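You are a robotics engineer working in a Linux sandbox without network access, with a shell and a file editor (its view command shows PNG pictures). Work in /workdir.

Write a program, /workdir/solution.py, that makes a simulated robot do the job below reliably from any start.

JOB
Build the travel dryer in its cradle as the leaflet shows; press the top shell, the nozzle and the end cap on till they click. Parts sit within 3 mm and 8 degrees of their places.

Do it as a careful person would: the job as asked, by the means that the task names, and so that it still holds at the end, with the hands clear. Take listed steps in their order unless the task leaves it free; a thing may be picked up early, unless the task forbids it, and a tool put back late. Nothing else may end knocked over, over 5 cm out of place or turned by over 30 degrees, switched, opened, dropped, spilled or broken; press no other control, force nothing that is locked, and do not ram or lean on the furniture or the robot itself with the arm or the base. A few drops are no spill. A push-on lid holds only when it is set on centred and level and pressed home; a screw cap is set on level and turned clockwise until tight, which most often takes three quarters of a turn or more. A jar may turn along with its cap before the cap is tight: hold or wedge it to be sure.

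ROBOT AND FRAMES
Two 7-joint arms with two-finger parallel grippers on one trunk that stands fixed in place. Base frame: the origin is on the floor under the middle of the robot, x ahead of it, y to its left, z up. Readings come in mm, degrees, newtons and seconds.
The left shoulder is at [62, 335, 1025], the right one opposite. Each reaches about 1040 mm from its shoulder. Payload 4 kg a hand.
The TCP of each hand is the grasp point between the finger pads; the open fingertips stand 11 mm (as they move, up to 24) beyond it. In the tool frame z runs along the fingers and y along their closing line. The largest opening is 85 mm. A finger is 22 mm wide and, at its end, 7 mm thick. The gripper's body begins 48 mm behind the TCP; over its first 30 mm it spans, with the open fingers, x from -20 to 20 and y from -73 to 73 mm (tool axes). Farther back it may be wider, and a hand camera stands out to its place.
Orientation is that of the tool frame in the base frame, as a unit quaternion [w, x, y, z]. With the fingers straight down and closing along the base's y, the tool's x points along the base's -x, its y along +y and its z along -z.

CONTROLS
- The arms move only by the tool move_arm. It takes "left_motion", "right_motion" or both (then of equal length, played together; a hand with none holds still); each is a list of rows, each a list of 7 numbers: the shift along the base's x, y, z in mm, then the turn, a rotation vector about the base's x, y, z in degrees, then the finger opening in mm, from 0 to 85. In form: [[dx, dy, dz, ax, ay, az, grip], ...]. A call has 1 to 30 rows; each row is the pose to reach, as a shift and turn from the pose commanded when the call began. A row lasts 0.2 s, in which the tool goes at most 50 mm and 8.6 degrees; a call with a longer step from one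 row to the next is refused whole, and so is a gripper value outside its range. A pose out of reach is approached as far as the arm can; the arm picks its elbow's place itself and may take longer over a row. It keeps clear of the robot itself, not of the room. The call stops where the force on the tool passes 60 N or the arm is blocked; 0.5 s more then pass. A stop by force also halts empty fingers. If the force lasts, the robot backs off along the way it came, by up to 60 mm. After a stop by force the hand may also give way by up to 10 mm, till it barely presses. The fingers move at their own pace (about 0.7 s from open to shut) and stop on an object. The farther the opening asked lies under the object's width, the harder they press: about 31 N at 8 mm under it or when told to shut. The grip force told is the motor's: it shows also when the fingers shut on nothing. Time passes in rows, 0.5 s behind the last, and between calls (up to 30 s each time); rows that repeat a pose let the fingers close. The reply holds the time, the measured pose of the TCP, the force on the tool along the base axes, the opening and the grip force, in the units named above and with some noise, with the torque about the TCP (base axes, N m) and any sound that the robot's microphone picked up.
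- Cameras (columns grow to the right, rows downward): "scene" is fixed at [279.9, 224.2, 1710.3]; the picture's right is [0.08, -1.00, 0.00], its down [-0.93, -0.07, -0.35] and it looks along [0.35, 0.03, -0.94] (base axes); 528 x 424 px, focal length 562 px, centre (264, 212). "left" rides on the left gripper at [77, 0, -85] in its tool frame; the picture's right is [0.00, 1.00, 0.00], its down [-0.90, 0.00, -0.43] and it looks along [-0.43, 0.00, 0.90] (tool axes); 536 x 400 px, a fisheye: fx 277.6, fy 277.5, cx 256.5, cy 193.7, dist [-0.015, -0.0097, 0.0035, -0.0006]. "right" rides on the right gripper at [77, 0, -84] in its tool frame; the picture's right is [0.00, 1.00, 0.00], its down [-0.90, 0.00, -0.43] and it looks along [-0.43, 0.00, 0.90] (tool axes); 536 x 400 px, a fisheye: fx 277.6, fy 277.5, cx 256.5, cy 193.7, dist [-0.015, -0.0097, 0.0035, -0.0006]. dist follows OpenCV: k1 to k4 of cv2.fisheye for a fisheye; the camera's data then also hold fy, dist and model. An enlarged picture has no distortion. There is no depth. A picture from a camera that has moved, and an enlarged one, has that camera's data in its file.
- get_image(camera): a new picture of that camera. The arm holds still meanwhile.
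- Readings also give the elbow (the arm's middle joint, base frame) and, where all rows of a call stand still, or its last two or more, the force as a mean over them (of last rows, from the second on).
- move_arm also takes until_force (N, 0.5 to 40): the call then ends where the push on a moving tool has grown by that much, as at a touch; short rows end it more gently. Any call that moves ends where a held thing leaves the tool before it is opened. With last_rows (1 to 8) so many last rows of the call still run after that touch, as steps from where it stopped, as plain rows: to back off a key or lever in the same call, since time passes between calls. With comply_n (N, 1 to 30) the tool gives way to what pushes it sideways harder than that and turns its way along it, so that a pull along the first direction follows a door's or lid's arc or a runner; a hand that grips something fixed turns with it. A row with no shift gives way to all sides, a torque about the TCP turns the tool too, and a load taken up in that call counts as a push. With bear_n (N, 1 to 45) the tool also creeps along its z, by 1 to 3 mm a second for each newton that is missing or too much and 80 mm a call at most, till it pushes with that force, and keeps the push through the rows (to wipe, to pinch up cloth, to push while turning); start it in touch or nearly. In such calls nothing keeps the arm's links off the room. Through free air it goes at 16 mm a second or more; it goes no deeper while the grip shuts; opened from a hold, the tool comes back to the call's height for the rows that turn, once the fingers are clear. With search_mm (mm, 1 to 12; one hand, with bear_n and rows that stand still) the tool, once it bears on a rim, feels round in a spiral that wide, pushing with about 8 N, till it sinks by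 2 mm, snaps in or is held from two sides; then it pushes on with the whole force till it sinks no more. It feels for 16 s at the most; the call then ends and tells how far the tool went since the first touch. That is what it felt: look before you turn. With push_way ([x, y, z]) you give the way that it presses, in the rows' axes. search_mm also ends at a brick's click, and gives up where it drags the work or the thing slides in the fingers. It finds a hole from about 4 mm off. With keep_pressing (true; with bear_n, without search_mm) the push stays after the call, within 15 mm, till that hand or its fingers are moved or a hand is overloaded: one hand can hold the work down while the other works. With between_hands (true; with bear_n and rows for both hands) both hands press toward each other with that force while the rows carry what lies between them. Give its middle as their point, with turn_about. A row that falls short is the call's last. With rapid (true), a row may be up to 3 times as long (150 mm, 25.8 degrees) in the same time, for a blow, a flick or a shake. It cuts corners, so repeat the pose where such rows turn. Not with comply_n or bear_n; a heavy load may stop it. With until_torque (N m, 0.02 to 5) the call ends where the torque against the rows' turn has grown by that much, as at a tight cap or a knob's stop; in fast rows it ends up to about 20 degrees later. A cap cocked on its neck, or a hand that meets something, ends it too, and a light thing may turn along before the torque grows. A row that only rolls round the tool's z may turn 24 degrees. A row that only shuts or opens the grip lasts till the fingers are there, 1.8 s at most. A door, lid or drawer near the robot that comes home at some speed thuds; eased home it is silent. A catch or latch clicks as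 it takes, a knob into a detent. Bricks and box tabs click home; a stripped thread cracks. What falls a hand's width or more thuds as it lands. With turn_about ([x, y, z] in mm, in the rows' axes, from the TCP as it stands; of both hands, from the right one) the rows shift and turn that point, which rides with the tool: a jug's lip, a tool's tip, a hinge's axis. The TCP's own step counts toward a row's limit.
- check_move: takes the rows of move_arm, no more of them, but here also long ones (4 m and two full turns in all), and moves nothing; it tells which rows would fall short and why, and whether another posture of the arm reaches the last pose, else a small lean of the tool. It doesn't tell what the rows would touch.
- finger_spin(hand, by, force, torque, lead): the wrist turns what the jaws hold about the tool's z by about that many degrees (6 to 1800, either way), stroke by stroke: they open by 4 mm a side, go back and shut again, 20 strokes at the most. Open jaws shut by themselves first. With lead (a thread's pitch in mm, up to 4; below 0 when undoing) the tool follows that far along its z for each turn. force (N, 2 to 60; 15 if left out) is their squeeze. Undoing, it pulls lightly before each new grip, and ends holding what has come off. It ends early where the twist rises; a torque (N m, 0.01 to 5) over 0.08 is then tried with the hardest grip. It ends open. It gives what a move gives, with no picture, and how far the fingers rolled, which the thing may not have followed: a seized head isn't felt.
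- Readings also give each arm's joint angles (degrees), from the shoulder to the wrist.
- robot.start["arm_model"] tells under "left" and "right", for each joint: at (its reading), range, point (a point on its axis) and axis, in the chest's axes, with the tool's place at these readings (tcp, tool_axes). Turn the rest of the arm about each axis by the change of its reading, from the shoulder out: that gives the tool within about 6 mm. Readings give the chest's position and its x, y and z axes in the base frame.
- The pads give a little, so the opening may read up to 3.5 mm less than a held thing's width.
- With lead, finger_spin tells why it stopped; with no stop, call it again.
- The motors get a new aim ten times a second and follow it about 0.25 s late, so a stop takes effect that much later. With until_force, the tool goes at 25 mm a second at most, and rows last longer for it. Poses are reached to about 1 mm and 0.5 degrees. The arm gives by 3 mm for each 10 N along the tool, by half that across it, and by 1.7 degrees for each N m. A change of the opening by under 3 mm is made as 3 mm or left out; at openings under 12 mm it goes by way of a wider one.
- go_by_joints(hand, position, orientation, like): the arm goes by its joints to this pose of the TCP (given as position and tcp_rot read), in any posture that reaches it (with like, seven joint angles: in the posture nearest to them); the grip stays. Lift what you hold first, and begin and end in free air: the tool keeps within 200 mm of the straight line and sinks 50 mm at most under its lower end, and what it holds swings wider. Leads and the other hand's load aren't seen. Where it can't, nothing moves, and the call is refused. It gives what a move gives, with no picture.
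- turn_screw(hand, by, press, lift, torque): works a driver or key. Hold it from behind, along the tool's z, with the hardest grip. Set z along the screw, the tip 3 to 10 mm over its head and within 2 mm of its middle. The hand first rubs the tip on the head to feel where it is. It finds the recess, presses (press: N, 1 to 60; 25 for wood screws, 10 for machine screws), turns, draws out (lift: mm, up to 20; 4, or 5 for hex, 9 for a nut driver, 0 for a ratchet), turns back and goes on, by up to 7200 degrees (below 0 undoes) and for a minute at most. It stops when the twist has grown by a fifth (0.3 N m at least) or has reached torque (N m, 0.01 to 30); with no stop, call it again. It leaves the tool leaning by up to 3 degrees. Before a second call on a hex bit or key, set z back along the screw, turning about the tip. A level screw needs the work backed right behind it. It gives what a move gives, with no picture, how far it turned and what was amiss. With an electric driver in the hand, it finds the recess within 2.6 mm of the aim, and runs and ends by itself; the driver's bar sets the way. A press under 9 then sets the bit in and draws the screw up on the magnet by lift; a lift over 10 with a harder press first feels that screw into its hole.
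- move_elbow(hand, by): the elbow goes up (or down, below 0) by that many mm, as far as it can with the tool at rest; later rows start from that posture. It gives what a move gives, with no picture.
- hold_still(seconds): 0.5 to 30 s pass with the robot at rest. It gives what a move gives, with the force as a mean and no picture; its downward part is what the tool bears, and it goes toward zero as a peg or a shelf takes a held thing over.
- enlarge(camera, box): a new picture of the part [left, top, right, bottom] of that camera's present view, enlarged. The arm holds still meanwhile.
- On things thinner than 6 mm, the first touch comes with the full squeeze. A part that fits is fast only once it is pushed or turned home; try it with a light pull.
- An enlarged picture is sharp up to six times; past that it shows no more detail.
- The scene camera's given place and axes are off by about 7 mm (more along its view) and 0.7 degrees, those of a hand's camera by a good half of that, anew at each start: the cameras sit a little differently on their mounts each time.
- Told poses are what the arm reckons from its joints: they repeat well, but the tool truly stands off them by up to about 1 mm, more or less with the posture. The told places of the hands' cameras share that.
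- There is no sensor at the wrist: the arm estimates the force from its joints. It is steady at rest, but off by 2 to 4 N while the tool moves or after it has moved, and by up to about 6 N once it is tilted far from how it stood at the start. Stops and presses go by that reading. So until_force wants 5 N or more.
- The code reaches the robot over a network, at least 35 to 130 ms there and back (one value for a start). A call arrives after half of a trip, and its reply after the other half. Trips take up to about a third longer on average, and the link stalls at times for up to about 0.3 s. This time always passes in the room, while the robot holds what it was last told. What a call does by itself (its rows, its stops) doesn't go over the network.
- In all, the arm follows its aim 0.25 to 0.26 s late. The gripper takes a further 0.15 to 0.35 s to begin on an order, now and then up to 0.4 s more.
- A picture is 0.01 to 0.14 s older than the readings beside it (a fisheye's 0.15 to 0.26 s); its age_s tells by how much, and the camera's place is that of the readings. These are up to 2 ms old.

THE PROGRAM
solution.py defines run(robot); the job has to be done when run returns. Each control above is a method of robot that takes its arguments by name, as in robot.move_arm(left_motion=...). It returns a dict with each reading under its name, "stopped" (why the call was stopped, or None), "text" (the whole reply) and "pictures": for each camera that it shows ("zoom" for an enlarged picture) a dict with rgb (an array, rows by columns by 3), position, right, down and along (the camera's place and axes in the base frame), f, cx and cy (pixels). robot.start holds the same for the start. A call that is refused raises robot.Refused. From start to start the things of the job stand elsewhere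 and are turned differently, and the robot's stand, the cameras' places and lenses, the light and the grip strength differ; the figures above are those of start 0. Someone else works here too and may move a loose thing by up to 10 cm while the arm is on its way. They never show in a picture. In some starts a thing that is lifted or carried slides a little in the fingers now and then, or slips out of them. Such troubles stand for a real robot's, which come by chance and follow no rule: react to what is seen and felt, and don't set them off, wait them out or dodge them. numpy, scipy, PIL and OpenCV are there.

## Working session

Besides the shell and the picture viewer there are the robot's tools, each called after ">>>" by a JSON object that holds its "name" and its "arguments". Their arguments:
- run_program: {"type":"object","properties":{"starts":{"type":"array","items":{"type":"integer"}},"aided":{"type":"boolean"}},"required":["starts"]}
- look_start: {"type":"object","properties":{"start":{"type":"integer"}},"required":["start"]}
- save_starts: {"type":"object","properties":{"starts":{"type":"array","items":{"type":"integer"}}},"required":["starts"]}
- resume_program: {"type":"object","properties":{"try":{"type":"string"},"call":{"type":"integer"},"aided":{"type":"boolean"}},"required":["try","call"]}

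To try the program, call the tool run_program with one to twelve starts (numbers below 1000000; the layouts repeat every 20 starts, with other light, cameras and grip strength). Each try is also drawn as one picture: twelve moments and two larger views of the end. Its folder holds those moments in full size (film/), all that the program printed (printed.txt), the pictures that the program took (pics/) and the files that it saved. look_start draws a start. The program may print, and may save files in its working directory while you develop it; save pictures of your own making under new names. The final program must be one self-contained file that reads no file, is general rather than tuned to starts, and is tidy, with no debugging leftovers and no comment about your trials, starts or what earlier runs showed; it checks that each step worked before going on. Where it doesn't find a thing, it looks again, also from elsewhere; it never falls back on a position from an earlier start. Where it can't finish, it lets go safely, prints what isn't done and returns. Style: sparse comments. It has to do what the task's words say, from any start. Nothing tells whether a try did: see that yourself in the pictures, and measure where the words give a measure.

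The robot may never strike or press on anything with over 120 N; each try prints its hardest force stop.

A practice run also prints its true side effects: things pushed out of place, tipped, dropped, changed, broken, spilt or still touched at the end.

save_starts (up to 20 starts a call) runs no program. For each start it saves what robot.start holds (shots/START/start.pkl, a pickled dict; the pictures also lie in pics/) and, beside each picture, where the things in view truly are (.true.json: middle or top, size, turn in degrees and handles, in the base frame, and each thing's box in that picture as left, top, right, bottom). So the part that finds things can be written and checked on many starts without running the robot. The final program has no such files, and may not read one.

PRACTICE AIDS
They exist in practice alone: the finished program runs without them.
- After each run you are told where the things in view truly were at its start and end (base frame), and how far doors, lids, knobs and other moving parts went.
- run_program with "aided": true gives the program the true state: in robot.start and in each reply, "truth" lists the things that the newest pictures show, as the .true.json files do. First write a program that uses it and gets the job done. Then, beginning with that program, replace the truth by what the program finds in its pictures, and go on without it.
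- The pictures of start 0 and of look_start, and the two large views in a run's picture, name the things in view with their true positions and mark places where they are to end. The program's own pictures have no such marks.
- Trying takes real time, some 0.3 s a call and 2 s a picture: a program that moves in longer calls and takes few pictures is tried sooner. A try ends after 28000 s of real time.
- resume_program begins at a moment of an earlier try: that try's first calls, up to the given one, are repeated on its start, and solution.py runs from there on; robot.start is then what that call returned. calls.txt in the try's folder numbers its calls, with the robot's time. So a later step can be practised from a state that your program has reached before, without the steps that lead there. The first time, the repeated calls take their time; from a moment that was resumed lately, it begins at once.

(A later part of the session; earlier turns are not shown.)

```bash
cd /workdir && ls && wc -l src/*.py && cat src/a_geometry.py
```

```text
ba.py
ba2.py
build.py
dev.py
exp2.py
explib.py
mont.py
pics
poses.pk
q.py
q2.py
q3.py
rect.py
runs
shots
solution.py
src
src_026
start0
t1.py
t10.py
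t2.py
t3.py
t4.py
t5.py
t6.py
t7.py
t8.py
t9.py
v
x1.py
x2.py
  305 src/a_geometry.py
  379 src/b_vision.py
  155 src/c_arm.py
   52 src/collect.py
  162 src/d_plan.py
  547 src/e_job.py
   54 src/z_debug.py
 1654 total
"""Builds the travel dryer in its cradle with the left arm and its hand camera. Lengths in mm, angles in degrees."""
import itertools
import re
from collections import Counter, namedtuple
from contextlib import suppress
from dataclasses import dataclass, field
from functools import cache, cached_property

import cv2
import numpy as np
from scipy.ndimage import gaussian_filter1d, maximum_filter, maximum_filter1d
from scipy.spatial import ConvexHull, cKDTree
from scipy.spatial.transform import Rotation

TABLE = 740.0
X, Y, Z = np.eye(3)


# ---------------------------------------------------------------- poses

def rot(vector):
    return Rotation.from_rotvec(np.array(vector, float), degrees=True).as_matrix()


def rotvec(R):
    return Rotation.from_matrix(R[:3, :3]).as_rotvec(degrees=True)


def pose(position=(0, 0, 0), R=np.eye(3)):
    T = np.eye(4)
    T[:3, :3], T[:3, 3] = R, position
    return T


def inv(T):
    return np.linalg.inv(T)


def at(T, points):
    return np.asarray(points, float) @ T[:3, :3].T + T[:3, 3]


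def norm(v):
    return np.linalg.norm(v, axis=-1)


def unit(v):
    return v / np.maximum(norm(v), 1e-9)[..., None]


def dot(a, b):
    return (a * b).sum(-1)


def swing(a, b):
    """Rotation vector of the shortest turn from direction a to direction b."""
    axis = np.cross(a, b)
    return unit(axis) * np.degrees(np.arctan2(norm(axis), a @ b))


def yaw_of(T):
    return np.degrees(np.arctan2(-T[0, 1], T[1, 1]))


def wrap(angle):
    return (angle + 180) % 360 - 180


# ---------------------------------------------------------------- shapes

class Solid:
    """A convex body of one material, with points sampled along its edges and inside it."""

    def __init__(self, points, stuff='black', blunt=0.0, edged=True, spacing=1.5):
        points = np.array(points, float)
        hull = ConvexHull(points)
        self.points, self.volume, self.stuff, self.blunt = points[hull.vertices], hull.volume, stuff, blunt
        self.planes = np.unique(hull.equations.round(3), axis=0)
        samples = []
        for i, facet in enumerate(hull.simplices if edged else []):
            for k, j in enumerate(hull.neighbors[i]):
                n1, n2 = hull.equations[[i, j], :3]
                a, b = points[np.delete(facet, k)]
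                length = norm(b - a) - 3 * blunt
                if j > i and n1 @ n2 < 0.9999 and length > 0:
                    count = max(1, round(length / spacing))
                    for s in (np.arange(count) + 0.5) / count - 0.5:
                        samples.append([(a + b) / 2 + unit(b - a) * length * s, unit(b - a), n1, n2])
        self.edges = np.array(samples).reshape(-1, 4, 3)
        mix = np.random.default_rng(0).dirichlet(np.full(len(self.points), 2.5 / len(self.points)), 40)
        self.spots = mix @ self.points

    def hides(self, eye, points):
        near = self.planes[:, :3] @ eye + self.planes[:, 3] - 0.03
        far = points @ self.planes[:, :3].T + self.planes[:, 3] - 0.03
        with np.errstate(divide='ignore', invalid='ignore'):
            t = near / (near - far)
        enter = np.where(near > 0, np.where(far < near, t, 2), 0).max(1)
        leave = np.where((near <= 0) & (far > 0), t, 1).min(1)
        return enter < leave

    def distance(self, points):
        return (points @ self.planes[:, :3].T + self.planes[:, 3]).max(1)


def clearance(points, things, most=12.0):
    """How near the points come to these shapes at their poses."""
    for shape, T in things:
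        local = at(inv(T), points)
        for solid in shape:
            near = local[((local > solid.points.min(0) - most) & (local < solid.points.max(0) + most)).all(1)]
            if len(near):
                most = min(most, solid.distance(near).min())
    return most


def corners(xs, ys, zs):
    return np.array(list(itertools.product(xs, ys, zs)), float)


def block(x, y, z, stuff, centre=(0, 0, 0)):
    return Solid(corners((-x / 2, x / 2), (-y / 2, y / 2), (-z / 2, z / 2)) + centre, stuff, blunt=0.9)


def rings(profile, angles):
    """Points of circles about the y axis; profile lists (y, radius)."""
    a = np.radians(angles)
    return np.vstack([np.stack([r * np.cos(a), np.full(len(a), y), r * np.sin(a)], 1) for y, r in profile])


def turned(profile, stuff, **options):
    return Solid(rings(profile, np.arange(0, 360, 7.5)), stuff, **options)


def octagon(y0, y1, stuff):
    return Solid(rings([(y0, 21.65), (y1, 21.65)], np.arange(22.5, 360, 45)), stuff, blunt=1.2)


def disc(radius, stuff):
    return [turned([(-2.5, radius - 1), (-1.5, radius), (1.5, radius), (2.5, radius - 1)], stuff)]


def half_shell(side):
    """The top (side 1) or bottom (side -1) shell; origin on the barrel's axis, the handle along -x."""
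    sections = ([(-73.7, 23.0), (-60.4, 23.0)], [(-60.4, 26.0), (-57.7, 26.0)],
                [(-57.7, 25.2), (-8.8, 29.9), (43.9, 29.9), (59.8, 27.8)],
                [(59.8, 28.5), (62.3, 28.5)], [(62.3, 25.5), (73.7, 25.5)])
    barrel = [Solid(rings(s, side * np.linspace(0, 180, 25)), 'red', spacing=2.5) for s in sections]
    for solid in barrel:
        p, along = solid.edges[:, 0], solid.edges[:, 1]
        solid.edges = solid.edges[(abs(p[:, 2]) > 0.01) | (abs(along[:, 0]) < 0.9)]
    points = []
    for z, inset in ((0, 0), (8.5, 0), (10.6, 0.4), (12.4, 1.6), (13.6, 3.4), (14, 5.5)):
        for y, first in ((26, 90), (2, 180)):
            for a in np.radians(first + np.arange(0, 91, 30)):
                points.append([-129.7 + (6 - inset) * np.cos(a), y + (6 - inset) * np.sin(a), side * z])
        points += [[-22, -4 + inset, side * z], [-22, 32 - inset, side * z]]
    handle = Solid(points, 'red', spacing=2.5)
    x, y, z = handle.edges[:, 0].T
    notched = (abs(z) < 5) & ((abs(y - 14) < 10) | (y < 0) & ((abs(x + 72) < 12) | (abs(x + 43) < 7)))
    handle.edges = handle.edges[~notched & ((abs(x + 101) > 13) | (side > 0))]
    return barrel + [handle]


def nozzle():
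    a = np.radians(np.arange(0, 360, 15))
    slot = np.stack([21 * np.sign(np.cos(a + 1e-3)) + 6 * np.cos(a), np.full(len(a), -40), 6 * np.sin(a)], 1)
    return [turned([(-10, 26), (10, 26)], 'black'),
            Solid(np.vstack([slot, rings([(-10, 26)], np.arange(0, 360, 7.5))]), 'black')]


def rolls(step, end=360):
    return [rot(Y * a) for a in np.arange(0, end, step)]


def flipped(turns):
    return turns + [R @ rot(Z * 180) for R in turns]


@dataclass(eq=False)
class Part:
    """A part in its own frame, which lies along the shell's axes when the part is seated."""
    name: str
    shape: list
    seat: tuple                 # in the shell's frame
    jaws: list                  # ways to hold it: closing line, width, middle; the first is the one for seating
    depth: float                # how far the fingertips then pass that middle
    alike: list                 # turns that leave it the same
    downs: list                 # sides it can lie on, the proper one first
    racked: bool = False        # it is round, and stands in a rack
    raised: float = 0.0         # how far over the table it rests

    @cached_property
    def points(self):
        return np.vstack([solid.points for solid in self.shape])

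    @cached_property
    def cloud(self):
        points = np.vstack([self.points] + [solid.edges[:, 0] for solid in self.shape])
        return points[::len(points) // 400 + 1]

    @cached_property
    def size(self):
        return np.ptp(self.points, axis=0).max()

    @cached_property
    def big(self):
        return self.size > 100

    @cached_property
    def middle(self):
        solids = [solid for solid in self.shape if solid.stuff == self.shape[0].stuff]
        return np.average([solid.points.mean(0) for solid in solids], 0, [solid.volume for solid in solids])

    @cached_property
    def attitudes(self):
        """Ways in which it may be turned after a fall."""
        if self.big:
            tilts = [O] + [rot(Z * a) @ X * 18 for a in range(0, 360, 60)]
            return [rot(tilt) @ rot(Z * yaw) for tilt in tilts for yaw in range(0, 360, 10)]
        return Rotation.random(max(120, 2000 // len(self.alike)), random_state=1).as_matrix()

    def resting(self, down, yaw, place):
        """Its pose on this side with its middle over a place."""
        R = rot(Z * yaw) @ rot(X * 180 if down[2] > 0.99 else swing(down, -Z))
        return pose([*(place - R @ self.middle)[:2], TABLE + self.raised - (self.points @ R[2]).min()], R)

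    def spin(self, down):
        """How many of the turns about this direction leave it the same."""
        return sum(R @ down @ down > 0.999 for R in self.alike)

    def upright(self, T):
        return max((T[:3, :3] @ R)[2, 2] for R in self.alike) > 0.98

    def nearest(self, T, to):
        """Of the poses that come to the same as T, the one nearest to another."""
        turn = T[:3, :3].T @ to[:3, :3]
        return T @ pose(R=max(self.alike, key=lambda R: np.vdot(R, turn)))

    def same(self, T, U, mm, degrees):
        return norm(T[:3, 3] - U[:3, 3]) < mm and norm(rotvec(inv(self.nearest(T, U)) @ U)) < degrees


O = np.zeros(3)
SAME = [np.eye(3)]
BOTTOM = Part('bottom shell', half_shell(-1), O, [], 0, SAME, [-Z], raised=15.4)
SCREEN = Part('intake screen', disc(23.5, 'blue'), (0, 54.4, 0), [(Y, 5, O), (X, 47, O)], -7,
              flipped(rolls(15)), [-Z, Y], True)
GRILLE = Part('mouth grille', disc(21, 'silver'), (0, -52.5, 0), [(Y, 5, O), (X, 42, O)], -7,
              flipped(rolls(15)), [-Z, Y], True)
HEATER = Part('heater', [turned([(-12, 18), (12, 18)], 'coil', edged=False), octagon(-22, -12, 'cream'),
                         octagon(12, 22, 'cream')],
              (0, -20.7, 0), [(X, 40, O), (Y, 44, O)], -1, flipped(rolls(45)), [-Z, Y])
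MOTOR = Part('fan motor', [octagon(-11, 11, 'black'), turned([(16, 17), (27.5, 17)], 'white', edged=False),
                           turned([(-11.2, 12), (11.2, 12)], 'silver', edged=False)],
             (0, 18, 0), [(X, 40, O), (Y, 38.5, 8.2 * Y)], -1, rolls(45), [-Z, Y, -Y])
SWITCH = Part('switch block', [block(34, 20, 21, 'white'), block(10, 12, 9, 'silver', -16 * Y)],
              (-72, 14, -0.9), [(X, 34, O), (Y, 32, -6 * Y), (Z, 21, O)], -1, rolls(180), [-Z, X, Y])
BUTTON = Part('cold shot button', [block(13, 20, 21, 'blue'), block(10, 12, 9, 'blue', -16 * Y)],
              (-43, 14, -0.9), [(Y, 32, -6 * Y), (X, 13, O), (Z, 21, O)], -1, rolls(180), [-Z, X, Y])
INLET = Part('cord inlet', [block(16, 24, 21, 'black'),
                            Solid([[x, y, z] for x, y in ((-5.6, 0), (4.4, -5.9), (4.4, 5.9)) for z in (10.55, 10.65)], 'white')],
             (-125.3, 14, -0.9), [(Y, 24, O), (X, 16, O), (Z, 21, O)], -2, SAME, [-Z, X, -X, Y, -Y, Z])
CAPACITOR = Part('capacitor', [block(12, 22, 21, 'yellow')], (-101, 14, -0.9), [(Y, 22, O), (X, 12, O), (Z, 21, O)], -2,
                 flipped(rolls(180)), [-Z, X, Y])
TOP = Part('top shell', half_shell(1), O, [(Y, 36, np.array([-52, 14, 0]))], -3, SAME, [-Z], raised=6.0)
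NOZZLE = Part('nozzle', nozzle(), (0, -70.5, 0), [(R @ X, 52, O) for R in rolls(15, 180)], 6,
              rolls(180), [R @ -Z for R in rolls(22.5, 180)] + [Y], True)
CAP = Part('end cap', [turned([(-11, 28.5), (8.7, 28.5), (11, 26.2)], 'black'),
                       turned([(11, 20), (11.2, 20)], 'holes', edged=False),
                       turned([(-11.2, 20), (-11, 20)], 'hollow', edged=False)],
           (0, 73.5, 0), [(X, 57, O)], 6, rolls(15), [-Z, Y, -Y], True)
INNARDS = [SCREEN, GRILLE, HEATER, MOTOR, SWITCH, BUTTON, INLET, CAPACITOR]
PARTS = INNARDS + [TOP, NOZZLE, CAP]

# In the shell's frame: the bottom shell as a hollow trough, the cradle, and the room that other things take up.
TROUGH = [Solid(rings([(-73.7, 23), (-60, 26), (-8.8, 29.9), (60, 29.9), (73.7, 25.5), (-73.7, 21), (73.7, 21)],
                      [a, a + 15, a + 30]), edged=False) for a in range(180, 360, 30)] + BOTTOM.shape[-1:]
CRADLE = [Solid(corners(xs, ys, (-46, top)), edged=False) for xs, ys, top in
          (((-41, 41), (-49, -35), -14), ((-41, 41), (43, 57), -14), ((-113, -93), (-15, 43), -3))]
SURROUNDINGS = [Solid([[x, y, z] for x, z in ((99, -46), (600, -46), (600, 670)) for y in (-900, 400)], edged=False),
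                Solid(corners((-50, 100), (-700, -348), (-46, 125)), edged=False)]


def fingertip(opening):
    """How far the fingertips stand beyond the TCP."""
    return np.sqrt(57.5 ** 2 - (opening / 2 - 5.6) ** 2) - 33


def pad_faces(opening):
    """The grey sides of the finger pads that face the hand camera, in the tool frame."""
    zs = fingertip(opening) - np.array([2.6, 36.6])
    return [Solid(corners((10.9, 11), s * (opening / 2 + np.array([1.42, 6.47])), zs), 'silver') for s in (-1, 1)]


def gripper(opening):
    """Boxes (x, y and z ranges in the tool frame) that hold the fingers, the hand and its camera."""
    tip, half = fingertip(opening), opening / 2
    boxes = [((-20, 20), (-71, 71), (-90, -48)), ((-45, 45), (-45, 45), (-200, -85)), ((45, 100), (-30, 30), (-130, -72))]
    for s in (-1, 1):
        boxes += [((-11, 11), (s * half, s * (half + 7)), (tip - 6.5, tip)),
                  ((-11, 11), (s * half, s * (half + 13.5)), (tip - 41, tip - 6.5)),
                  ((-14, 14), (s * half, s * (half + 32)), (tip - 52, tip - 41)),
                  ((-17, 17), (s * min(half, 20), s * max(half + 32, 57)), (-48, tip - 52))]
    return boxes
```

```bash
cd /workdir && cat src/b_vision.py
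```

```text
# ---------------------------------------------------------------- vision

# Mean and spread of log brightness, log red/green and log blue/green, all against the mat's colour.
STUFFS = {
    'mat': ((-0.05, 0.0, 0.0), (0.5, 0.025, 0.025)),
    'wood': ((0.1, 0.28, -0.27), (0.4, 0.05, 0.06)),
    'red': ((-0.6, 0.85, 0.03), (0.45, 0.3, 0.08)),
    'blue': ((-0.4, -0.27, 0.3), (0.45, 0.12, 0.09)),
    'yellow': ((-0.15, 0.27, -0.8), (0.4, 0.07, 0.22)),
    'black': ((-1.1, 0.09, -0.04), (0.45, 0.04, 0.03)),
    'white': ((0.3, 0.11, -0.06), (0.4, 0.03, 0.025)),
    'cream': ((0.1, 0.135, -0.115), (0.45, 0.03, 0.03)),
    'silver': ((-0.25, 0.085, -0.035), (0.3, 0.03, 0.025)),
    'coil': ((-0.7, 0.18, -0.18), (0.45, 0.04, 0.045)),
}
TINTS = {'red': (1.0, -0.7, -0.3), 'blue': (-0.9, -0.1, 1.0), 'yellow': (0.4, 0.6, -1.0)}

# Points on edges: place, direction, the way out across the edge, how far to trust it, the material if it is an outline.
Edges = namedtuple('Edges', 'place along across trust stuff')


@dataclass
class Lens:
    """What is learnt about the hand camera: its place against the told one, and the mat's colour in it."""
    mount: np.ndarray
    mat: np.ndarray = field(default_factory=lambda: np.full(3, 120.0))


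class View:
    """An enlarged picture of the hand camera."""

    def __init__(self, picture, tcp, opening, lens):
        self.rgb = cv2.GaussianBlur(picture['rgb'].astype(np.float32), (0, 0), 0.7)
        self.tone = np.sqrt(self.rgb)
        self.f, self.centre = picture['f'], np.array([picture['cx'], picture['cy']]) - 0.5
        self.told = pose(tcp[:3, 3], np.stack([picture[k] for k in ('right', 'down', 'along')], 1))
        self.tcp, self.opening, self.lens, self.slants = tcp, opening, lens, {}
        self.hand = [Solid(corners(*box), edged=False) for box in gripper(opening)[:1] + gripper(opening)[3:]]

    @property
    def camera(self):
        return self.told @ self.lens.mount

    @cached_property
    def colours(self):
        r, g, b = cv2.split(np.log(cv2.GaussianBlur(self.rgb, (0, 0), 1.0) / self.lens.mat.astype(np.float32) + 0.08))
        return cv2.merge([(r + g + b) / 3, r - g, b - g])

    @cached_property
    def stuff(self):
        """For each material, how well each pixel's colour fits it against the best-fitting one (0 to 1)."""
        odds = {name: (1 + (((self.colours - np.float32(mean)) / np.float32(spread)) ** 2).sum(2) / 5) ** -4
                for name, (mean, spread) in STUFFS.items()}
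        best = np.maximum(np.max(list(odds.values()), 0), 1e-3)
        maps = {name: (value / best) ** 0.7 for name, value in odds.items()}
        for name in 'cream', 'silver':
            maps[name] = np.maximum(maps[name], 0.7 * maps['white'])
        light = np.log(self.blur(self.rgb.mean(2), 0.4) / self.lens.mat.mean() + 0.15).astype(np.float32)
        rough = np.clip(self.blur(abs(light - self.blur(light, 1.5)), 2) / 0.05 - 0.5, 0, 1)
        return maps | {'holes': maps['black'] * rough, 'hollow': maps['black'] * (1 - rough)}

    @cached_property
    def grain(self):
        """Pixels per mm on the table in the middle of the picture."""
        return self.f / norm(self.on_plane(np.array(self.rgb.shape[1::-1]) / 2, TABLE + 10) - self.camera[:3, 3])

    def blur(self, image, mm):
        return cv2.GaussianBlur(image, (0, 0), mm * self.grain)

    def slant(self, mm):
        """The direction of the picture's edges, as cosine and sine of the doubled angle, fading where they are faint."""
        if mm not in self.slants:
            tone = self.blur(self.tone, 0.4)
            gx, gy = (cv2.Sobel(tone, cv2.CV_32F, *d) * max(1, 0.5 * self.grain) / 8 for d in ((1, 0), (0, 1)))
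            xx, yy, xy = (self.blur(g.sum(2), mm) for g in (gx * gx, gy * gy, gx * gy))
            self.slants[mm] = cv2.merge([xx - yy, 2 * xy]) / (xx + yy + 0.02)[..., None]
        return self.slants[mm]

    def project(self, points):
        local = at(inv(self.camera), points)
        return self.f * local[..., :2] / np.maximum(local[..., 2:], 1) + self.centre

    def inside(self, pixels, margin=2):
        return ((pixels > margin) & (pixels < np.array(self.rgb.shape[1::-1]) - 1 - margin)).all(-1)

    def on_plane(self, pixels, height):
        C = self.camera
        rays = ((np.asarray(pixels, float) - self.centre) / self.f) @ C[:3, :2].T + C[:3, 2]
        return C[:3, 3] + rays * ((height - C[2, 3]) / np.minimum(rays[..., 2], -0.05))[..., None]

    def sample(self, image, points):
        pixels = self.project(points).astype(np.float32)
        return cv2.remap(image, pixels, None, cv2.INTER_LINEAR, borderMode=cv2.BORDER_REPLICATE)

    def hidden(self, points, things):
        hidden = np.zeros(len(points), bool)
        for solids, T in things:
            eye, local = at(inv(T), self.camera[:3, 3]), at(inv(T), points)
            for solid in solids:
                hidden |= solid.hides(eye, local)
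        return hidden

    def edges(self, shape, T, others):
        """The shape's edge points in sight. Unless others is None, the hand and these things may hide some."""
        found, eye = [], at(inv(T), self.camera[:3, 3])
        for solid in shape:
            p, along, n1, n2 = solid.edges.transpose(1, 0, 2)
            sight = unit(eye - p)
            front1, front2 = dot(n1, sight), dot(n2, sight)
            outline = front1 * front2 < 0
            keep = (outline | ((front1 > 0) & (front2 > 0) & (dot(n1, n2) < 0.8))) & (abs(dot(along, sight)) < 0.95)
            grazed = (np.maximum(front1, front2) < 0.35) & (solid.stuff == 'red')
            trust = np.where(outline & ~grazed, 1, 0.2)
            p, along, n1, n2, sight, outline, trust = (a[keep] for a in (p, along, n1, n2, sight, outline, trust))
            across = unit(np.cross(along, sight))
            across *= np.sign(dot(across, n1 + n2) + 1e-9)[:, None]
            bulge = np.where(outline[:, None], across, unit(n1 + n2))
            p = p + solid.blunt * (bulge - (n1 + n2) / (1 + dot(n1, n2))[:, None])
            keep = np.ones(len(p), bool)
            for other in shape:
                if other is not solid:
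                    keep &= ~other.hides(eye, p)
            found.append([a[keep] for a in (at(T, p), along @ T[:3, :3].T, across @ T[:3, :3].T, trust,
                                            np.where(outline, solid.stuff, ''))])
        found = Edges(*map(np.concatenate, zip(*found)))
        pixels, outline = self.project(found.place), found.stuff != ''
        apart = cKDTree(pixels[outline]).query(pixels)[0] * norm(found.place - self.camera[:3, 3]) / self.f
        keep = self.inside(pixels, 4) & (outline | (apart > 2.5))
        if others is not None:
            keep &= ~self.hidden(found.place, [(self.hand, self.tcp), *others])
        return Edges(*(a[keep] for a in found))

    def spots(self, shape, T, others=()):
        """For each solid in sight, its material and the points that should show it."""
        found = []
        for solid in shape:
            points = at(T, solid.spots)
            rest = [other for other in shape if other is not solid]
            points = points[~self.hidden(points, [(rest, T), *others])]
            grazed = solid.stuff in ('holes', 'hollow') and abs(unit(self.camera[:3, 3] - T[:3, 3]) @ T[:3, 1]) < 0.6
            if len(points) > 3 and not grazed:
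                found.append((solid.stuff, points))
        return found

    def nearest_edges(self, edges, reach):
        """How far out from each edge point the picture's edge lies, how clear it is (0 to 1), and a pixel's size."""
        p, along, across, _, stuffs = edges
        pixel = np.median(norm(p - self.camera[:3, 3])) / self.f
        step = max(reach / 7, 0.6 * pixel)
        s = np.arange(-20, 21) * step
        lines = p[:, None] + s[:, None] * across[:, None]
        profile = sum(self.sample(self.tone, lines + k * max(0.5, pixel) * along[:, None]) for k in (-1, 0, 1)) / 3
        width = max(1.0, 1.2 * pixel / step)
        fall = -gaussian_filter1d(profile, width, axis=1, order=1, mode='nearest') * width
        slope, gate = norm(fall), np.ones(fall.shape[:2])
        side = max(0.8, 2.5 * pixel, step) * across[:, None]
        for name in set(stuffs) - {''}:
            rows = stuffs == name
            within, without = (self.sample(self.stuff[name], lines[rows] + k * side[rows]) for k in (-1, 1))
            gate[rows] = 0.2 + np.clip(within - without, 0, 1)
            if name in TINTS:
                gate[rows] *= 0.15 + np.clip(2 * unit(fall[rows]) @ TINTS[name], 0, 1)
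        peak = slope * gate * (slope == maximum_filter1d(slope, 3, axis=1))
        best = np.clip((peak * np.exp(-0.5 * (s / max(reach, 1.5 * pixel)) ** 2)).argmax(1), 1, 39)
        a, b, c = (slope[np.arange(len(p)), best + k] for k in (-1, 0, 1))
        offset = s[best] + step * np.clip(0.5 * (a - c) / np.minimum(a - 2 * b + c, -1e-6), -1, 1)
        return offset, b ** 2 / (b ** 2 + 0.12 ** 2), pixel


def fit(shape, T, views, freedom, reach=3.0, others=(), axes=np.eye(3)):
    """Moves a shape onto its edges in the views. freedom: how far it may shift along and turn about the axes.
    Returns the pose and the share of its edges that were met."""
    prior = np.maximum(freedom, 1e-3) ** -2.0
    total, share = np.zeros(6), 0.0
    for scale in np.r_[np.geomspace(reach, min(reach, 0.4), 6), 0.3, 0.3]:
        rows = []
        for view in views:
            edges = p, _, across, trust, _ = view.edges(shape, T, others)
            if len(p) >= 5:
                offset, clear, pixel = view.nearest_edges(edges, scale)
                weight = clear * trust * min(1, 50 / len(p)) / max(0.2, 0.5 * pixel, 0.3 * scale) ** 2
                met = clear * np.exp(-0.5 * (offset / max(0.5, pixel)) ** 2)
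                rows.append(np.column_stack([across @ axes, np.radians(np.cross(p - T[:3, 3], across)) @ axes,
                                             offset, weight, met, trust]))
        if not rows:
            return T, 0.0
        rows = np.vstack(rows)
        A, (offset, weight, met, trust) = rows[:, :6], rows[:, 6:].T
        share, change = np.average(met, weights=trust), np.zeros(6)
        for _ in range(4):
            robust = weight / (1 + ((offset - A @ change) / scale) ** 2)
            change = np.linalg.solve(A.T @ (A * robust[:, None]) + np.diag(prior), A.T @ (offset * robust) - prior * total)
        total += change
        T = pose(T[:3, 3] + axes @ change[:3], rot(axes @ change[3:6]) @ T[:3, :3])
    return T, share


def calibrate(view):
    """Corrects the camera's mount so that the finger pads are seen where they are. Returns the share of edges met."""
    pads, freedom, axes = pad_faces(view.opening), [8, 8, 8, 0.5, 0.5, 0.5], view.camera[:3, :3]
    starts = [pose(axes @ shift) @ view.tcp for shift in corners((-4, 0, 4), (-4, 4), (-7, 0, 7))]
    seen, _ = max((fit(pads, T, [view], freedom, 3, None, axes) for T in starts), key=lambda found: found[1])
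    seen, share = fit(pads, seen, [view], freedom, 1, None, axes)
    view.lens.mount = inv(view.told) @ view.tcp @ inv(seen) @ view.camera
    return share


def likeness(view, shape, T, others=(), shifts=np.zeros((1, 2))):
    """How well the colours in the picture suit the shape, for each shift of it in pixels."""
    means = []
    for stuff, points in view.spots(shape, T, others):
        pixels = view.project(points)
        pixels = pixels[view.inside(pixels)]
        if len(pixels):
            where = (shifts[:, None] + pixels).astype(np.float32)
            means.append(0.1 + 0.9 * cv2.remap(view.stuff[stuff], where, None, cv2.INTER_LINEAR).mean(1))
    return np.exp(np.log(means).mean(0)) if means else np.zeros(len(shifts))


def patches(view, part):
    """Where the picture, at a quarter of its size, has a patch of the part's colour and size."""
    small = cv2.resize(view.stuff[part.shape[0].stuff], None, fx=0.25, fy=0.25, interpolation=cv2.INTER_AREA)
    return view.blur(small, part.size / 18) - 0.8 * view.blur(small, part.size / 9)


def peaks(values, least):
    found = np.nonzero((values == maximum_filter(values, 5)) & (values > least))
    return np.transpose(found)[np.argsort(-values[found])]


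def blobs(view, part, height):
    """Places at this height where the picture has such a patch, the plainest first."""
    return view.on_plane(4 * peaks(patches(view, part), 0.06)[:, ::-1] + 1.5, height)


def lumps(views, part, place, within):
    """Places at any height, round this one, where all the pictures have such a patch."""
    steps, heights = np.arange(-within, within, 4), np.arange(4, 90, 4)
    grid = (corners(steps, steps, heights) + [*place[:2], TABLE]).reshape(len(steps), len(steps), -1, 3)
    pixels = [(view.project(grid.reshape(len(steps), -1, 3)).astype(np.float32) - 1.5) / 4 for view in views]
    values = np.min([cv2.remap(patches(view, part), p, None, cv2.INTER_LINEAR) for view, p in zip(views, pixels)], 0)
    return [grid[tuple(index)] for index in peaks(values.reshape(grid.shape[:3]), 0.04)]


def guesses(views, part, poses, offsets):
    """Shifts each pose by the offset that suits the pictures best. Returns them, the best first."""
    found = []
    for T in poses:
        score = np.ones(len(offsets))
        for view in views:
            edges = view.edges(part.shape, T, None)
            if len(edges.place) < 10:
                break
            place, along = (a[::len(a) // 100 + 1] for a in edges[:2])
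            pixels, shifts = view.project(place), view.project(T[:3, 3] + offsets) - view.project(T[:3, 3])
            dx, dy = unit(view.project(place + along) - pixels).T
            where = (shifts[:, None] + pixels).astype(np.float32)
            met = cv2.remap(view.slant(2.4 if part.big else 1), where, None, cv2.INTER_LINEAR)
            met = np.maximum(met[..., 0] * (dy * dy - dx * dx) - met[..., 1] * 2 * dx * dy, 0).mean(1)
            score *= (0.1 + met) * likeness(view, part.shape, T, (), shifts)
        else:
            found.append((score.max(), pose(offsets[score.argmax()]) @ T))
    return [T for _, T in sorted(found, key=lambda guess: -guess[0])]


RACKS = [Solid(corners((0, 2000), (-2000, 2000), (TABLE - 5, TABLE + 8.5)), edged=False)], np.eye(4)


def rate(view, part, T, others, share):
    """How well the picture bears out the part at T (0 to 1), and how much of it the picture shows."""
    seen = len(view.edges(part.shape, T, others).place) / max(len(view.edges(part.shape, T, None).place), 1)
    whole = view.inside(view.project(at(T, part.points))).mean()
    return share * likeness(view, part.shape, T, [(view.hand, view.tcp), *others])[0], seen * whole ** 2


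def settle(view, part, T, others, reach=2.0):
    """Fits a part that rests about at T. Returns its pose, how well that fits, and how much of it shows."""
    freedom, axes = [5, 5, 0, 0, 0, 8], np.eye(3)
    if part.big:
        freedom = [8, 8, 4, 4, 4, 5] if part is TOP else [8, 8, 0, 0, 0, 5]
        T, _ = fit(part.shape, T, [view], freedom, 3 * reach, others)
    elif part.racked and abs(T[2, 1]) < 0.5:
        others, axes = [*others, RACKS], rot(Z * yaw_of(T))
        freedom = [5, 5, 0.2, 1, 10 if part is NOZZLE else 0, 8]
    T, share = fit(part.shape, T, [view], freedom, reach, others, axes)
    return T, *rate(view, part, T, others, share)


Sighting = namedtuple('Sighting', 'sure part pose')


def confirm(views, part, T, others):
    """Tries a pose on all the views that would show it."""
    fits = []
    for view in views:
        if view.inside(view.project(T[:3, 3])):
            U, good, shown = settle(view, part, T, others)
            near = np.exp(-(max(0, norm(U[:3, 3] - T[:3, 3]) - 3) / 3) ** 2)
            fits.append((good * near, shown * view.grain / max(v.grain for v in views), U))
    if not fits:
        return Sighting(0.0, part, T)
    sure = sum(good * weight for good, weight, _ in fits) / max(sum(weight for _, weight, _ in fits), 0.45)
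    return Sighting(sure * usual(part, T), part, max(fits, key=lambda f: f[0] * f[1])[2])


def sightings(views, part, allowed, others, downs, expected=()):
    """Where the part may rest, as expected or on one of these sides; the surest first."""
    found = [confirm(views, part, T, others) for T in expected]
    steps = 3.0 * np.arange(-12, 13) if part.big else 1.2 * np.arange(-8, 9)
    for view, down in itertools.product(views, downs):
        middle = part.resting(down, 0, O)
        places = [p for p in blobs(view, part, at(middle, part.middle)[2]) if allowed(p) and not view.hidden(p[None], others)]
        yaws = np.arange(0, 360 / part.spin(down), 7.5 if part.big else 15)
        poses = [part.resting(down, yaw, place) for place in places[:2 if part.big else 6] for yaw in yaws]
        for T in distinct(part, guesses([view], part, poses, corners(steps, steps, [0])), 4):
            T, good, _ = settle(view, part, T, others)
            if good > 0.3 and allowed(T[:3, 3]) and not any(part.same(T, s.pose, 3, 8) for s in found):
                found.append(confirm(views, part, T, others))
    return sorted(found, key=lambda s: -s.sure)


def pinpoint(views, part, T, others, reach=2.0):
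    """Fits a part that is free to lie in any way."""
    for scale in 1 + reach * (1 + part.big), 1.0:
        T, _ = fit(part.shape, T, views, [4, 4, 4, 8, 8, 8], scale, others)
    good, shown = np.transpose([rate(view, part, T, others, fit(part.shape, T, [view], np.zeros(6), 0.4, others)[1])
                                for view in views])
    return Sighting(good @ shown / max(shown.sum(), 0.35 * len(views)), part, T)


def tumbled(views, part, place, within, others):
    """Where the part may have come to lie, in any way and on or against anything."""
    steps = 4.0 * np.arange(-8, 9) if part.big else 2.0 * np.arange(-4, 5)
    offsets, found = corners(steps, steps, steps[abs(steps) < 13]), []
    seeds = [seed for seed in lumps(views, part, place, within) if part.big or clearance(seed[None], others) > -2]
    for seed in seeds[:3]:
        poses = [pose(seed - R @ part.middle, R) for R in part.attitudes]
        found += [pinpoint(views, part, T, others) for T in distinct(part, guesses(views, part, poses, offsets), 8)]
        if found and max(seen.sure for seen in found) > 0.6:
            break
    return [seen for seen in found if supported(part, seen.pose, others)]


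def supported(part, T, others):
    """Whether the part could lie so: neither in the air nor sunk into something."""
    cloud = at(T, part.cloud)
    height, room = cloud[:, 2].min() - TABLE, clearance(cloud, others)
    return height > -3 and (part.big or room > -7) and (height < 12 or room < 4)


def usual(part, T):
    """Less than 1 for a pose in which the part isn't laid out."""
    R = part.nearest(T, np.eye(4))
    return 1.0 if (np.trace(R[:3, :3]) > 2.8 if part.racked else part.upright(T)) else 0.88


def distinct(part, poses, count):
    kept = []
    for T in poses:
        if len(kept) < count and not any(part.same(T, U, 0.2 * part.size, 20) for U in kept):
            kept.append(T)
    return kept


def overlap(a, b):
    """Whether two sightings claim the same room."""
    spots = at(inv(b.pose) @ a.pose, np.vstack([solid.spots for solid in a.part.shape]))
    return np.mean(np.min([solid.distance(spots) for solid in b.part.shape], 0) < 0) > 0.15


def agreed(found, least=0.35):
    """Gives each part its surest sighting that no surer one contradicts."""
    kept = []
    for s in sorted(found, key=lambda s: -s.sure):
        if s.sure > least and not any(k.part is s.part or overlap(k, s) or overlap(s, k) for k in kept):
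            kept.append(s)
    return kept
```

```bash
cd /workdir && cat src/c_arm.py src/d_plan.py
```

```text
# ---------------------------------------------------------------- the arm

SHOULDER = np.array([62.0, 335.0, 1025.0])
DOWN = np.diag([1.0, -1.0, -1.0])


class Mishap(Exception):
    """A step didn't go as planned."""


def outward(T):
    x, y, _ = T[:3, 3] - SHOULDER
    return np.degrees(np.arctan2(y, x))


def stance(T, near=None):
    """A hand pose as its place, the camera's heading and a lean. Paths are straight lines in these numbers."""
    lean = swing(-Z, T[:3, 2])
    x, y, _ = rot(-lean) @ T[:3, 0]
    near = outward(T) if near is None else near
    return np.r_[T[:3, 3], near + wrap(np.degrees(np.arctan2(y, x)) - near), lean]


def hand_pose(numbers):
    return pose(numbers[:3], rot(numbers[4:]) @ rot(Z * numbers[3]) @ DOWN)


def between(a, b, mm, degrees):
    d = b - a
    count = int(np.ceil(max(1, norm(d[:3]) / mm, (abs(d[3]) + norm(d[4:])) / degrees)))
    return [hand_pose(a + d * k / count) for k in range(1, count + 1)]


def in_reach(T):
    return norm(at(T, -309.5 * Z) - SHOULDER) < 727 and abs(stance(T)[3] - outward(T)) < 167


def shifted(T, by):
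    return pose(by) @ T


def backed(T, mm):
    return T @ pose(-mm * Z)


def lifted(T, height):
    return shifted(T, Z * max(0, height - T[2, 3]))


class Arm:
    """The left arm with its gripper and camera."""

    def __init__(self, robot):
        self.robot, self.grip, self.sounds = robot, 85.0, []
        self.read(robot.start)
        self.fisheye = picture = robot.start['pictures']['left']
        camera = pose(picture['position'], np.stack([picture[k] for k in ('right', 'down', 'along')], 1))
        self.eye = inv(self.tcp) @ camera
        self.lens = Lens(pose(self.eye[:3, :3].T @ self.eye[:3, 3]))

    def read(self, reply):
        self.tcp = pose(reply['left_position'], Rotation.from_quat(np.roll(reply['left_tcp_rot'], -1)).as_matrix())
        self.stance = stance(self.tcp, outward(self.tcp) - reply['left_joint angles'][6])
        self.opening = min(85.0, reply['left_grip_width'])
        self.force = np.array(reply['left_wrist_force'])

    def call(self, control, **arguments):
        reply = getattr(self.robot, control)(**arguments)
        self.sounds += re.findall('snap|pop', reply['text'].partition('heard')[2])
        return reply

    @property
    def clicks(self):
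        """How many parts have clicked home and not popped out again."""
        return self.sounds.count('snap') - self.sounds.count('pop')

    def play(self, rows, **options):
        """Plays rows of a shift and a turn. Returns why they were stopped, if they were."""
        reply = self.call('move_arm', left_motion=[[*map(float, row), float(self.grip)] for row in rows], **options)
        self.read(reply)
        trace(self, rows, options, reply) #D
        if 'left the tool' in (reply['stopped'] or ''):
            raise Mishap('it slipped from the fingers')
        return reply['stopped']

    def rows(self, poses):
        return [[*(T - self.tcp)[:3, 3], *rotvec(T @ inv(self.tcp))] for T in poses]

    def go(self, T, step=45, within=3):
        for _ in range(5):
            poses = between(self.stance, stance(T), step, 8)
            stopped = self.play(self.rows(poses[:20] + [poses[:20][-1]]))
            if stopped:
                break
            if len(poses) <= 20 and norm(self.tcp[:3, 3] - T[:3, 3]) < within:
                return
        raise Mishap(f'the hand fell short ({stopped or "out of reach"})')

    def go_exactly(self, T):
        for _ in range(3):
            self.go(T, 20)
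            if norm(self.tcp[:2, 3] - T[:2, 3]) < 0.3:
                break

    def touch(self, T, force=6):
        """Goes toward T till something is in the way. Returns how far it is short of it."""
        self.play(self.rows(between(self.stance, stance(T), 5, 2)), until_force=force)
        return max(0, (self.tcp - T)[2, 3])

    def travel(self, T, height=TABLE + 125, step=45):
        """Goes to T by way of this height of the TCP."""
        for U in lifted(self.tcp, height), lifted(T, height), T:
            if norm(U[:3, 3] - self.tcp[:3, 3]) > 3 or norm(rotvec(U @ inv(self.tcp))) > 2:
                self.go(U, step)

        self.grip = np.clip(opening, 0, 85)
        self.play([np.zeros(6)] * 3)

    def can_follow(self, poses):
        stances = [self.stance] + [stance(T) for T in poses]
        path = [T for a, b in zip(stances, stances[1:]) for T in between(a, b, 150, 60)]
        try:
            text = self.call('check_move', left_motion=[[*map(float, row), 85] for row in self.rows(path)])['text']
        except self.robot.Refused:
            return all(map(in_reach, poses))
        if 'every row is in reach' not in text: print('   check:', text[:300]) #D
        return 'every row is in reach' in text

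    def view(self, place, radius):
        """An enlarged picture of what lies within this radius of a place."""
        sight, f = at(inv(self.tcp @ self.eye), place), self.fisheye['f']
        middle = unit(sight[:2]) * f * np.arctan2(norm(sight[:2]), sight[2]) + [self.fisheye['cx'], self.fisheye['cy']]
        half = np.clip(f * np.arctan(radius / norm(sight)), 45, 180)
        middle = np.clip(middle, half, np.array(self.fisheye['rgb'].shape[1::-1]) - half)
        reply = self.call('enlarge', camera='left', box=[int(v) for v in np.r_[middle - half, middle + half]])
        keep(self, reply) #D
        return View(reply['pictures']['zoom'], self.tcp, self.opening, self.lens)

    def look(self, place, distance, radius, heading=0):
        """Points the fingers at a place from above, leaning as far as the reach needs, and takes a view."""
        out = unit((place - SHOULDER) * [1, 1, 0])
        for lean in range(0, 50, 4):
            T = backed(hand_pose(np.r_[place, heading, lean * np.cross(out, Z)]), distance)
            if in_reach(shifted(T, 6 * out)):
                break
        self.grip = 85
        self.travel(T, max(TABLE + 125, min(T[2, 3], self.tcp[2, 3])))
        return self.view(place, radius)

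    def park_other(self):
        shift = np.array([380, -420, 1080]) - self.robot.start['right_position']
        self.read(self.call('move_arm', right_motion=[[*map(float, shift * k / 16), 0, 0, 0, 85] for k in range(1, 17)]))


# ---------------------------------------------------------------- planning

PLAY = 8            # how much wider than a part the fingers come down round it
STANDOFF = 65       # how far short of a grasp the hand stops for a last look

# The hand's pose in the part's frame, and the width between its pads.
Grasp = namedtuple('Grasp', 'hand width')
# The part's pose at the start and the end; it has no end if it is to be seated.
Plan = namedtuple('Plan', 'grasp start end')


@cache
def hand_points(opening):
    points = []
    for box in gripper(opening):
        spacing = 5 + max(0, -max(box[2])) / 5
        grid = corners(*(np.linspace(a, b, int(abs(b - a) / spacing) + 2) for a, b in box))
        points.append(grid[(grid[:, :, None] == np.array(box)).any((1, 2))])
    return np.vstack(points)


def grasp(line, way, width, middle, depth, side=0):
    x = np.cross(line, way)
    return Grasp(pose(middle + way * (depth - fingertip(width)) + side * x, np.column_stack([x, line, way])), width)


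def strain(T, held, things):
    """How awkward it is for the hand to come to this grasp of a part at T; infinite if it can't."""
    hand = T @ held.hand
    if hand[2, 2] > -0.45 or not all(map(in_reach, (hand, backed(hand, STANDOFF), shifted(hand, 60 * Z)))):
        return np.inf
    points = hand_points(min(85, round(held.width) + PLAY))
    if at(hand, points)[:, 2].min() < TABLE + 0.5:
        return np.inf
    room = min(clearance(at(backed(hand, back), points), things, 4) for back in (0, 20, 45))
    numbers = stance(hand)
    return np.inf if room < 0.3 else 4 - room + norm(numbers[4:]) / 10 + abs(numbers[3] - outward(hand)) / 200


@cache
def seating_grasps(part):
    line, width, middle = part.jaws[0]
    return [grasp(sign * line, rot(line * pitch) @ -Z, width, middle, part.depth - abs(pitch) / 6)
            for sign in (1, -1) for pitch in (0, 6, -6)]


def seating_plans(part, T, seat, things):
    """Grasps in which the part can go from T straight to its seat, each with its cost."""
    found = []
    for held in seating_grasps(part):
        hand = seat @ held.hand
        # An end piece is held with the camera on its far side, from where the shell is seen too.
        if part in (NOZZLE, CAP) and held.hand[1, 0] * part.seat[1] < 0 or not in_reach(shifted(hand, 45 * Z)):
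            continue
        for R in part.alike:
            start = T @ pose(R=R)
            if start[2, 2] > 0.75 and (cost := strain(start, held, [*things, (part.shape, T)])) < np.inf:
                found.append((cost + norm(stance(hand)[4:]) / 10, Plan(held, start, None)))
    return found


def once(vectors):
    return list({tuple(v.round(2) + 0.0): v for v in vectors}.values())


@cache
def all_grips(part):
    """Every closing line and way in, with the width, the middle and the rank of that way to hold it."""
    grips = {}
    for rank, (line, width, middle) in enumerate(part.jaws):
        first = unit(np.cross(line, Y if abs(line[1]) < 0.9 else X))
        for R, sign in itertools.product(part.alike, (1, -1)):
            grips.setdefault(tuple((sign * R @ line).round(2) + 0.0), [
                (sign * R @ line, R @ rot(line * angle) @ first, width, R @ middle, min(rank, 2)) for angle in np.arange(0, 360, 7.5)])
    return sum(grips.values(), [])


def lying(part, down, home):
    """A pose of the part on this side; a round one stands in its rack."""
    if not part.racked:
        return part.resting(down, 0, O)
    return pose(home[:3, 3], rot(Z * yaw_of(home)) @ rot(Y * np.degrees(np.arctan2(down[0], -down[2]))))


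def turnings(part, T, home):
    """Grasps in which the part can be put down on some side, those that help the most first."""
    proper = np.array([R @ -Z for R in part.alike])
    downs = [R @ -Z for R in rolls(15)] if part.racked else once(R @ d for R in part.alike for d in part.downs)
    sides = [(down, lying(part, down, home), np.degrees(np.arccos(min(1, (proper @ down).max())))) for down in downs]
    offsets = np.array([(6, 0), (6, 5), (6, -5), *itertools.product((3, 0.7, -1.5), (0, 7, -7)), (0.7, 10), (0.7, -10)])
    cover = np.minimum(offsets[:, 0], 11 - abs(offsets[:, 1]))
    found = []
    for line, way, width, middle, rank in all_grips(part):
        if T[2, :3] @ way > -0.45:
            continue
        across = np.cross(line, way)
        tips = middle + offsets @ [way, across]

        def over_table(U):
            return at(U, tips)[:, 2] - 11 * abs(U[2, :3] @ across) - (width / 2 + 7) * abs(U[2, :3] @ line) - TABLE

        for down, end, amiss in sides:
            if way @ down < 0.45 or abs(line @ down) > 0.51:
                continue
            lean = 2 + T[2, :3] @ way - way @ down + abs(line @ down) + abs(T[2, :3] @ line)
            for k in np.nonzero(np.minimum(over_table(T), over_table(end)) > 0.8)[0]:
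                cost = amiss / 5 + 4 * lean + rank / 2 - min(cover[k], 5) / 2 + abs(offsets[k, 1]) / 20
                found.append((cost, (line, way, width, middle, *offsets[k]), down, amiss))
    for _, grip, down, amiss in sorted(found, key=lambda entry: entry[0]):
        yield grasp(*grip), down, amiss


def moving_plans(part, T, seat, things, spots, home):
    """Ways to put the part down where and how it is better to get at."""
    for held, down, amiss in turnings(part, T, home):
        cost = strain(T, held, [*things, (part.shape, T)])
        if cost == np.inf:
            continue
        ends = [lying(part, down, home)] if part.racked else [
            part.resting(down, yaw, spot) for spot in spots for yaw in range(0, 360, 30)]
        ends.sort(key=lambda end: norm(end[:2, 3] - T[:2, 3]) + norm(rotvec(end @ inv(T))) / 2)
        for end in ends:
            if (clearance(at(end, part.cloud), things) > 2 and strain(end, held, things) < 8 + 9 * part.racked
                    and (amiss > 1 or any(plan[0] < 1.5 + 9 * part.racked for plan in seating_plans(part, end, seat, things)))):
                yield Plan(held, T, end)
                break


def drag_plans(part, T, things):
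    """Hand poses with the closed fingertips on the part, each with a shift that draws it to where it has more room."""
    cloud, middle = at(T, part.cloud), at(T, part.middle)

    def gain(shift):
        return clearance(cloud + shift, things, 30) - max(0, norm((middle + shift - SHOULDER)[:2]) - 660) / 3

    ways, room = [rot(Z * angle) @ X for angle in range(0, 360, 20)], min(0, clearance(cloud, things)) - 1
    ways = [way for way in ways if all(clearance(cloud + mm * way, things) > room for mm in (8, 16, 24, 32, 40))]
    for way in sorted(ways, key=lambda way: -gain(40 * way)):
        ahead = ((cloud - middle) @ way).max()
        for lean, share, heading in itertools.product((0, 20, 40), (0, 0.6), (0, 45, -45, 90, -90, 135, -135)):
            line = middle + share * ahead * way + np.outer(np.arange(-30, 60, 0.5), Z)
            inside = np.min([solid.distance(at(inv(T), line)) for solid in part.shape], 0) < 2
            if not inside.any():
                continue
            hand = backed(hand_pose(np.r_[line[inside][-1] - 2 * Z, heading, lean * np.cross(Z, way)]), fingertip(0))
            path = [backed(hand, 40), backed(hand, 15), hand, shifted(hand, 20 * way), shifted(hand, 40 * way)]
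            if all(in_reach(U) and clearance(at(U, hand_points(0)), things) > 1 for U in path):
                yield hand, 40 * way
                break


def carrying_height(start, end, points, things):
    """The lowest height of the TCP at which these points of the tool frame pass clear from start to end."""
    lowest = max(start[2, 3] + 15, end[2, 3])
    for height in lowest + np.arange(0, 150, 8):
        a, b = stance(lifted(start, height)), stance(lifted(end, height))
        clouds = (at(T, points) for T in [hand_pose(a), *between(a, b, 15, 8)])
        if all(cloud[:, 2].min() > TABLE + 14 and clearance(cloud, things, 7) >= 7 for cloud in clouds):
            return height
    return lowest + 80
```

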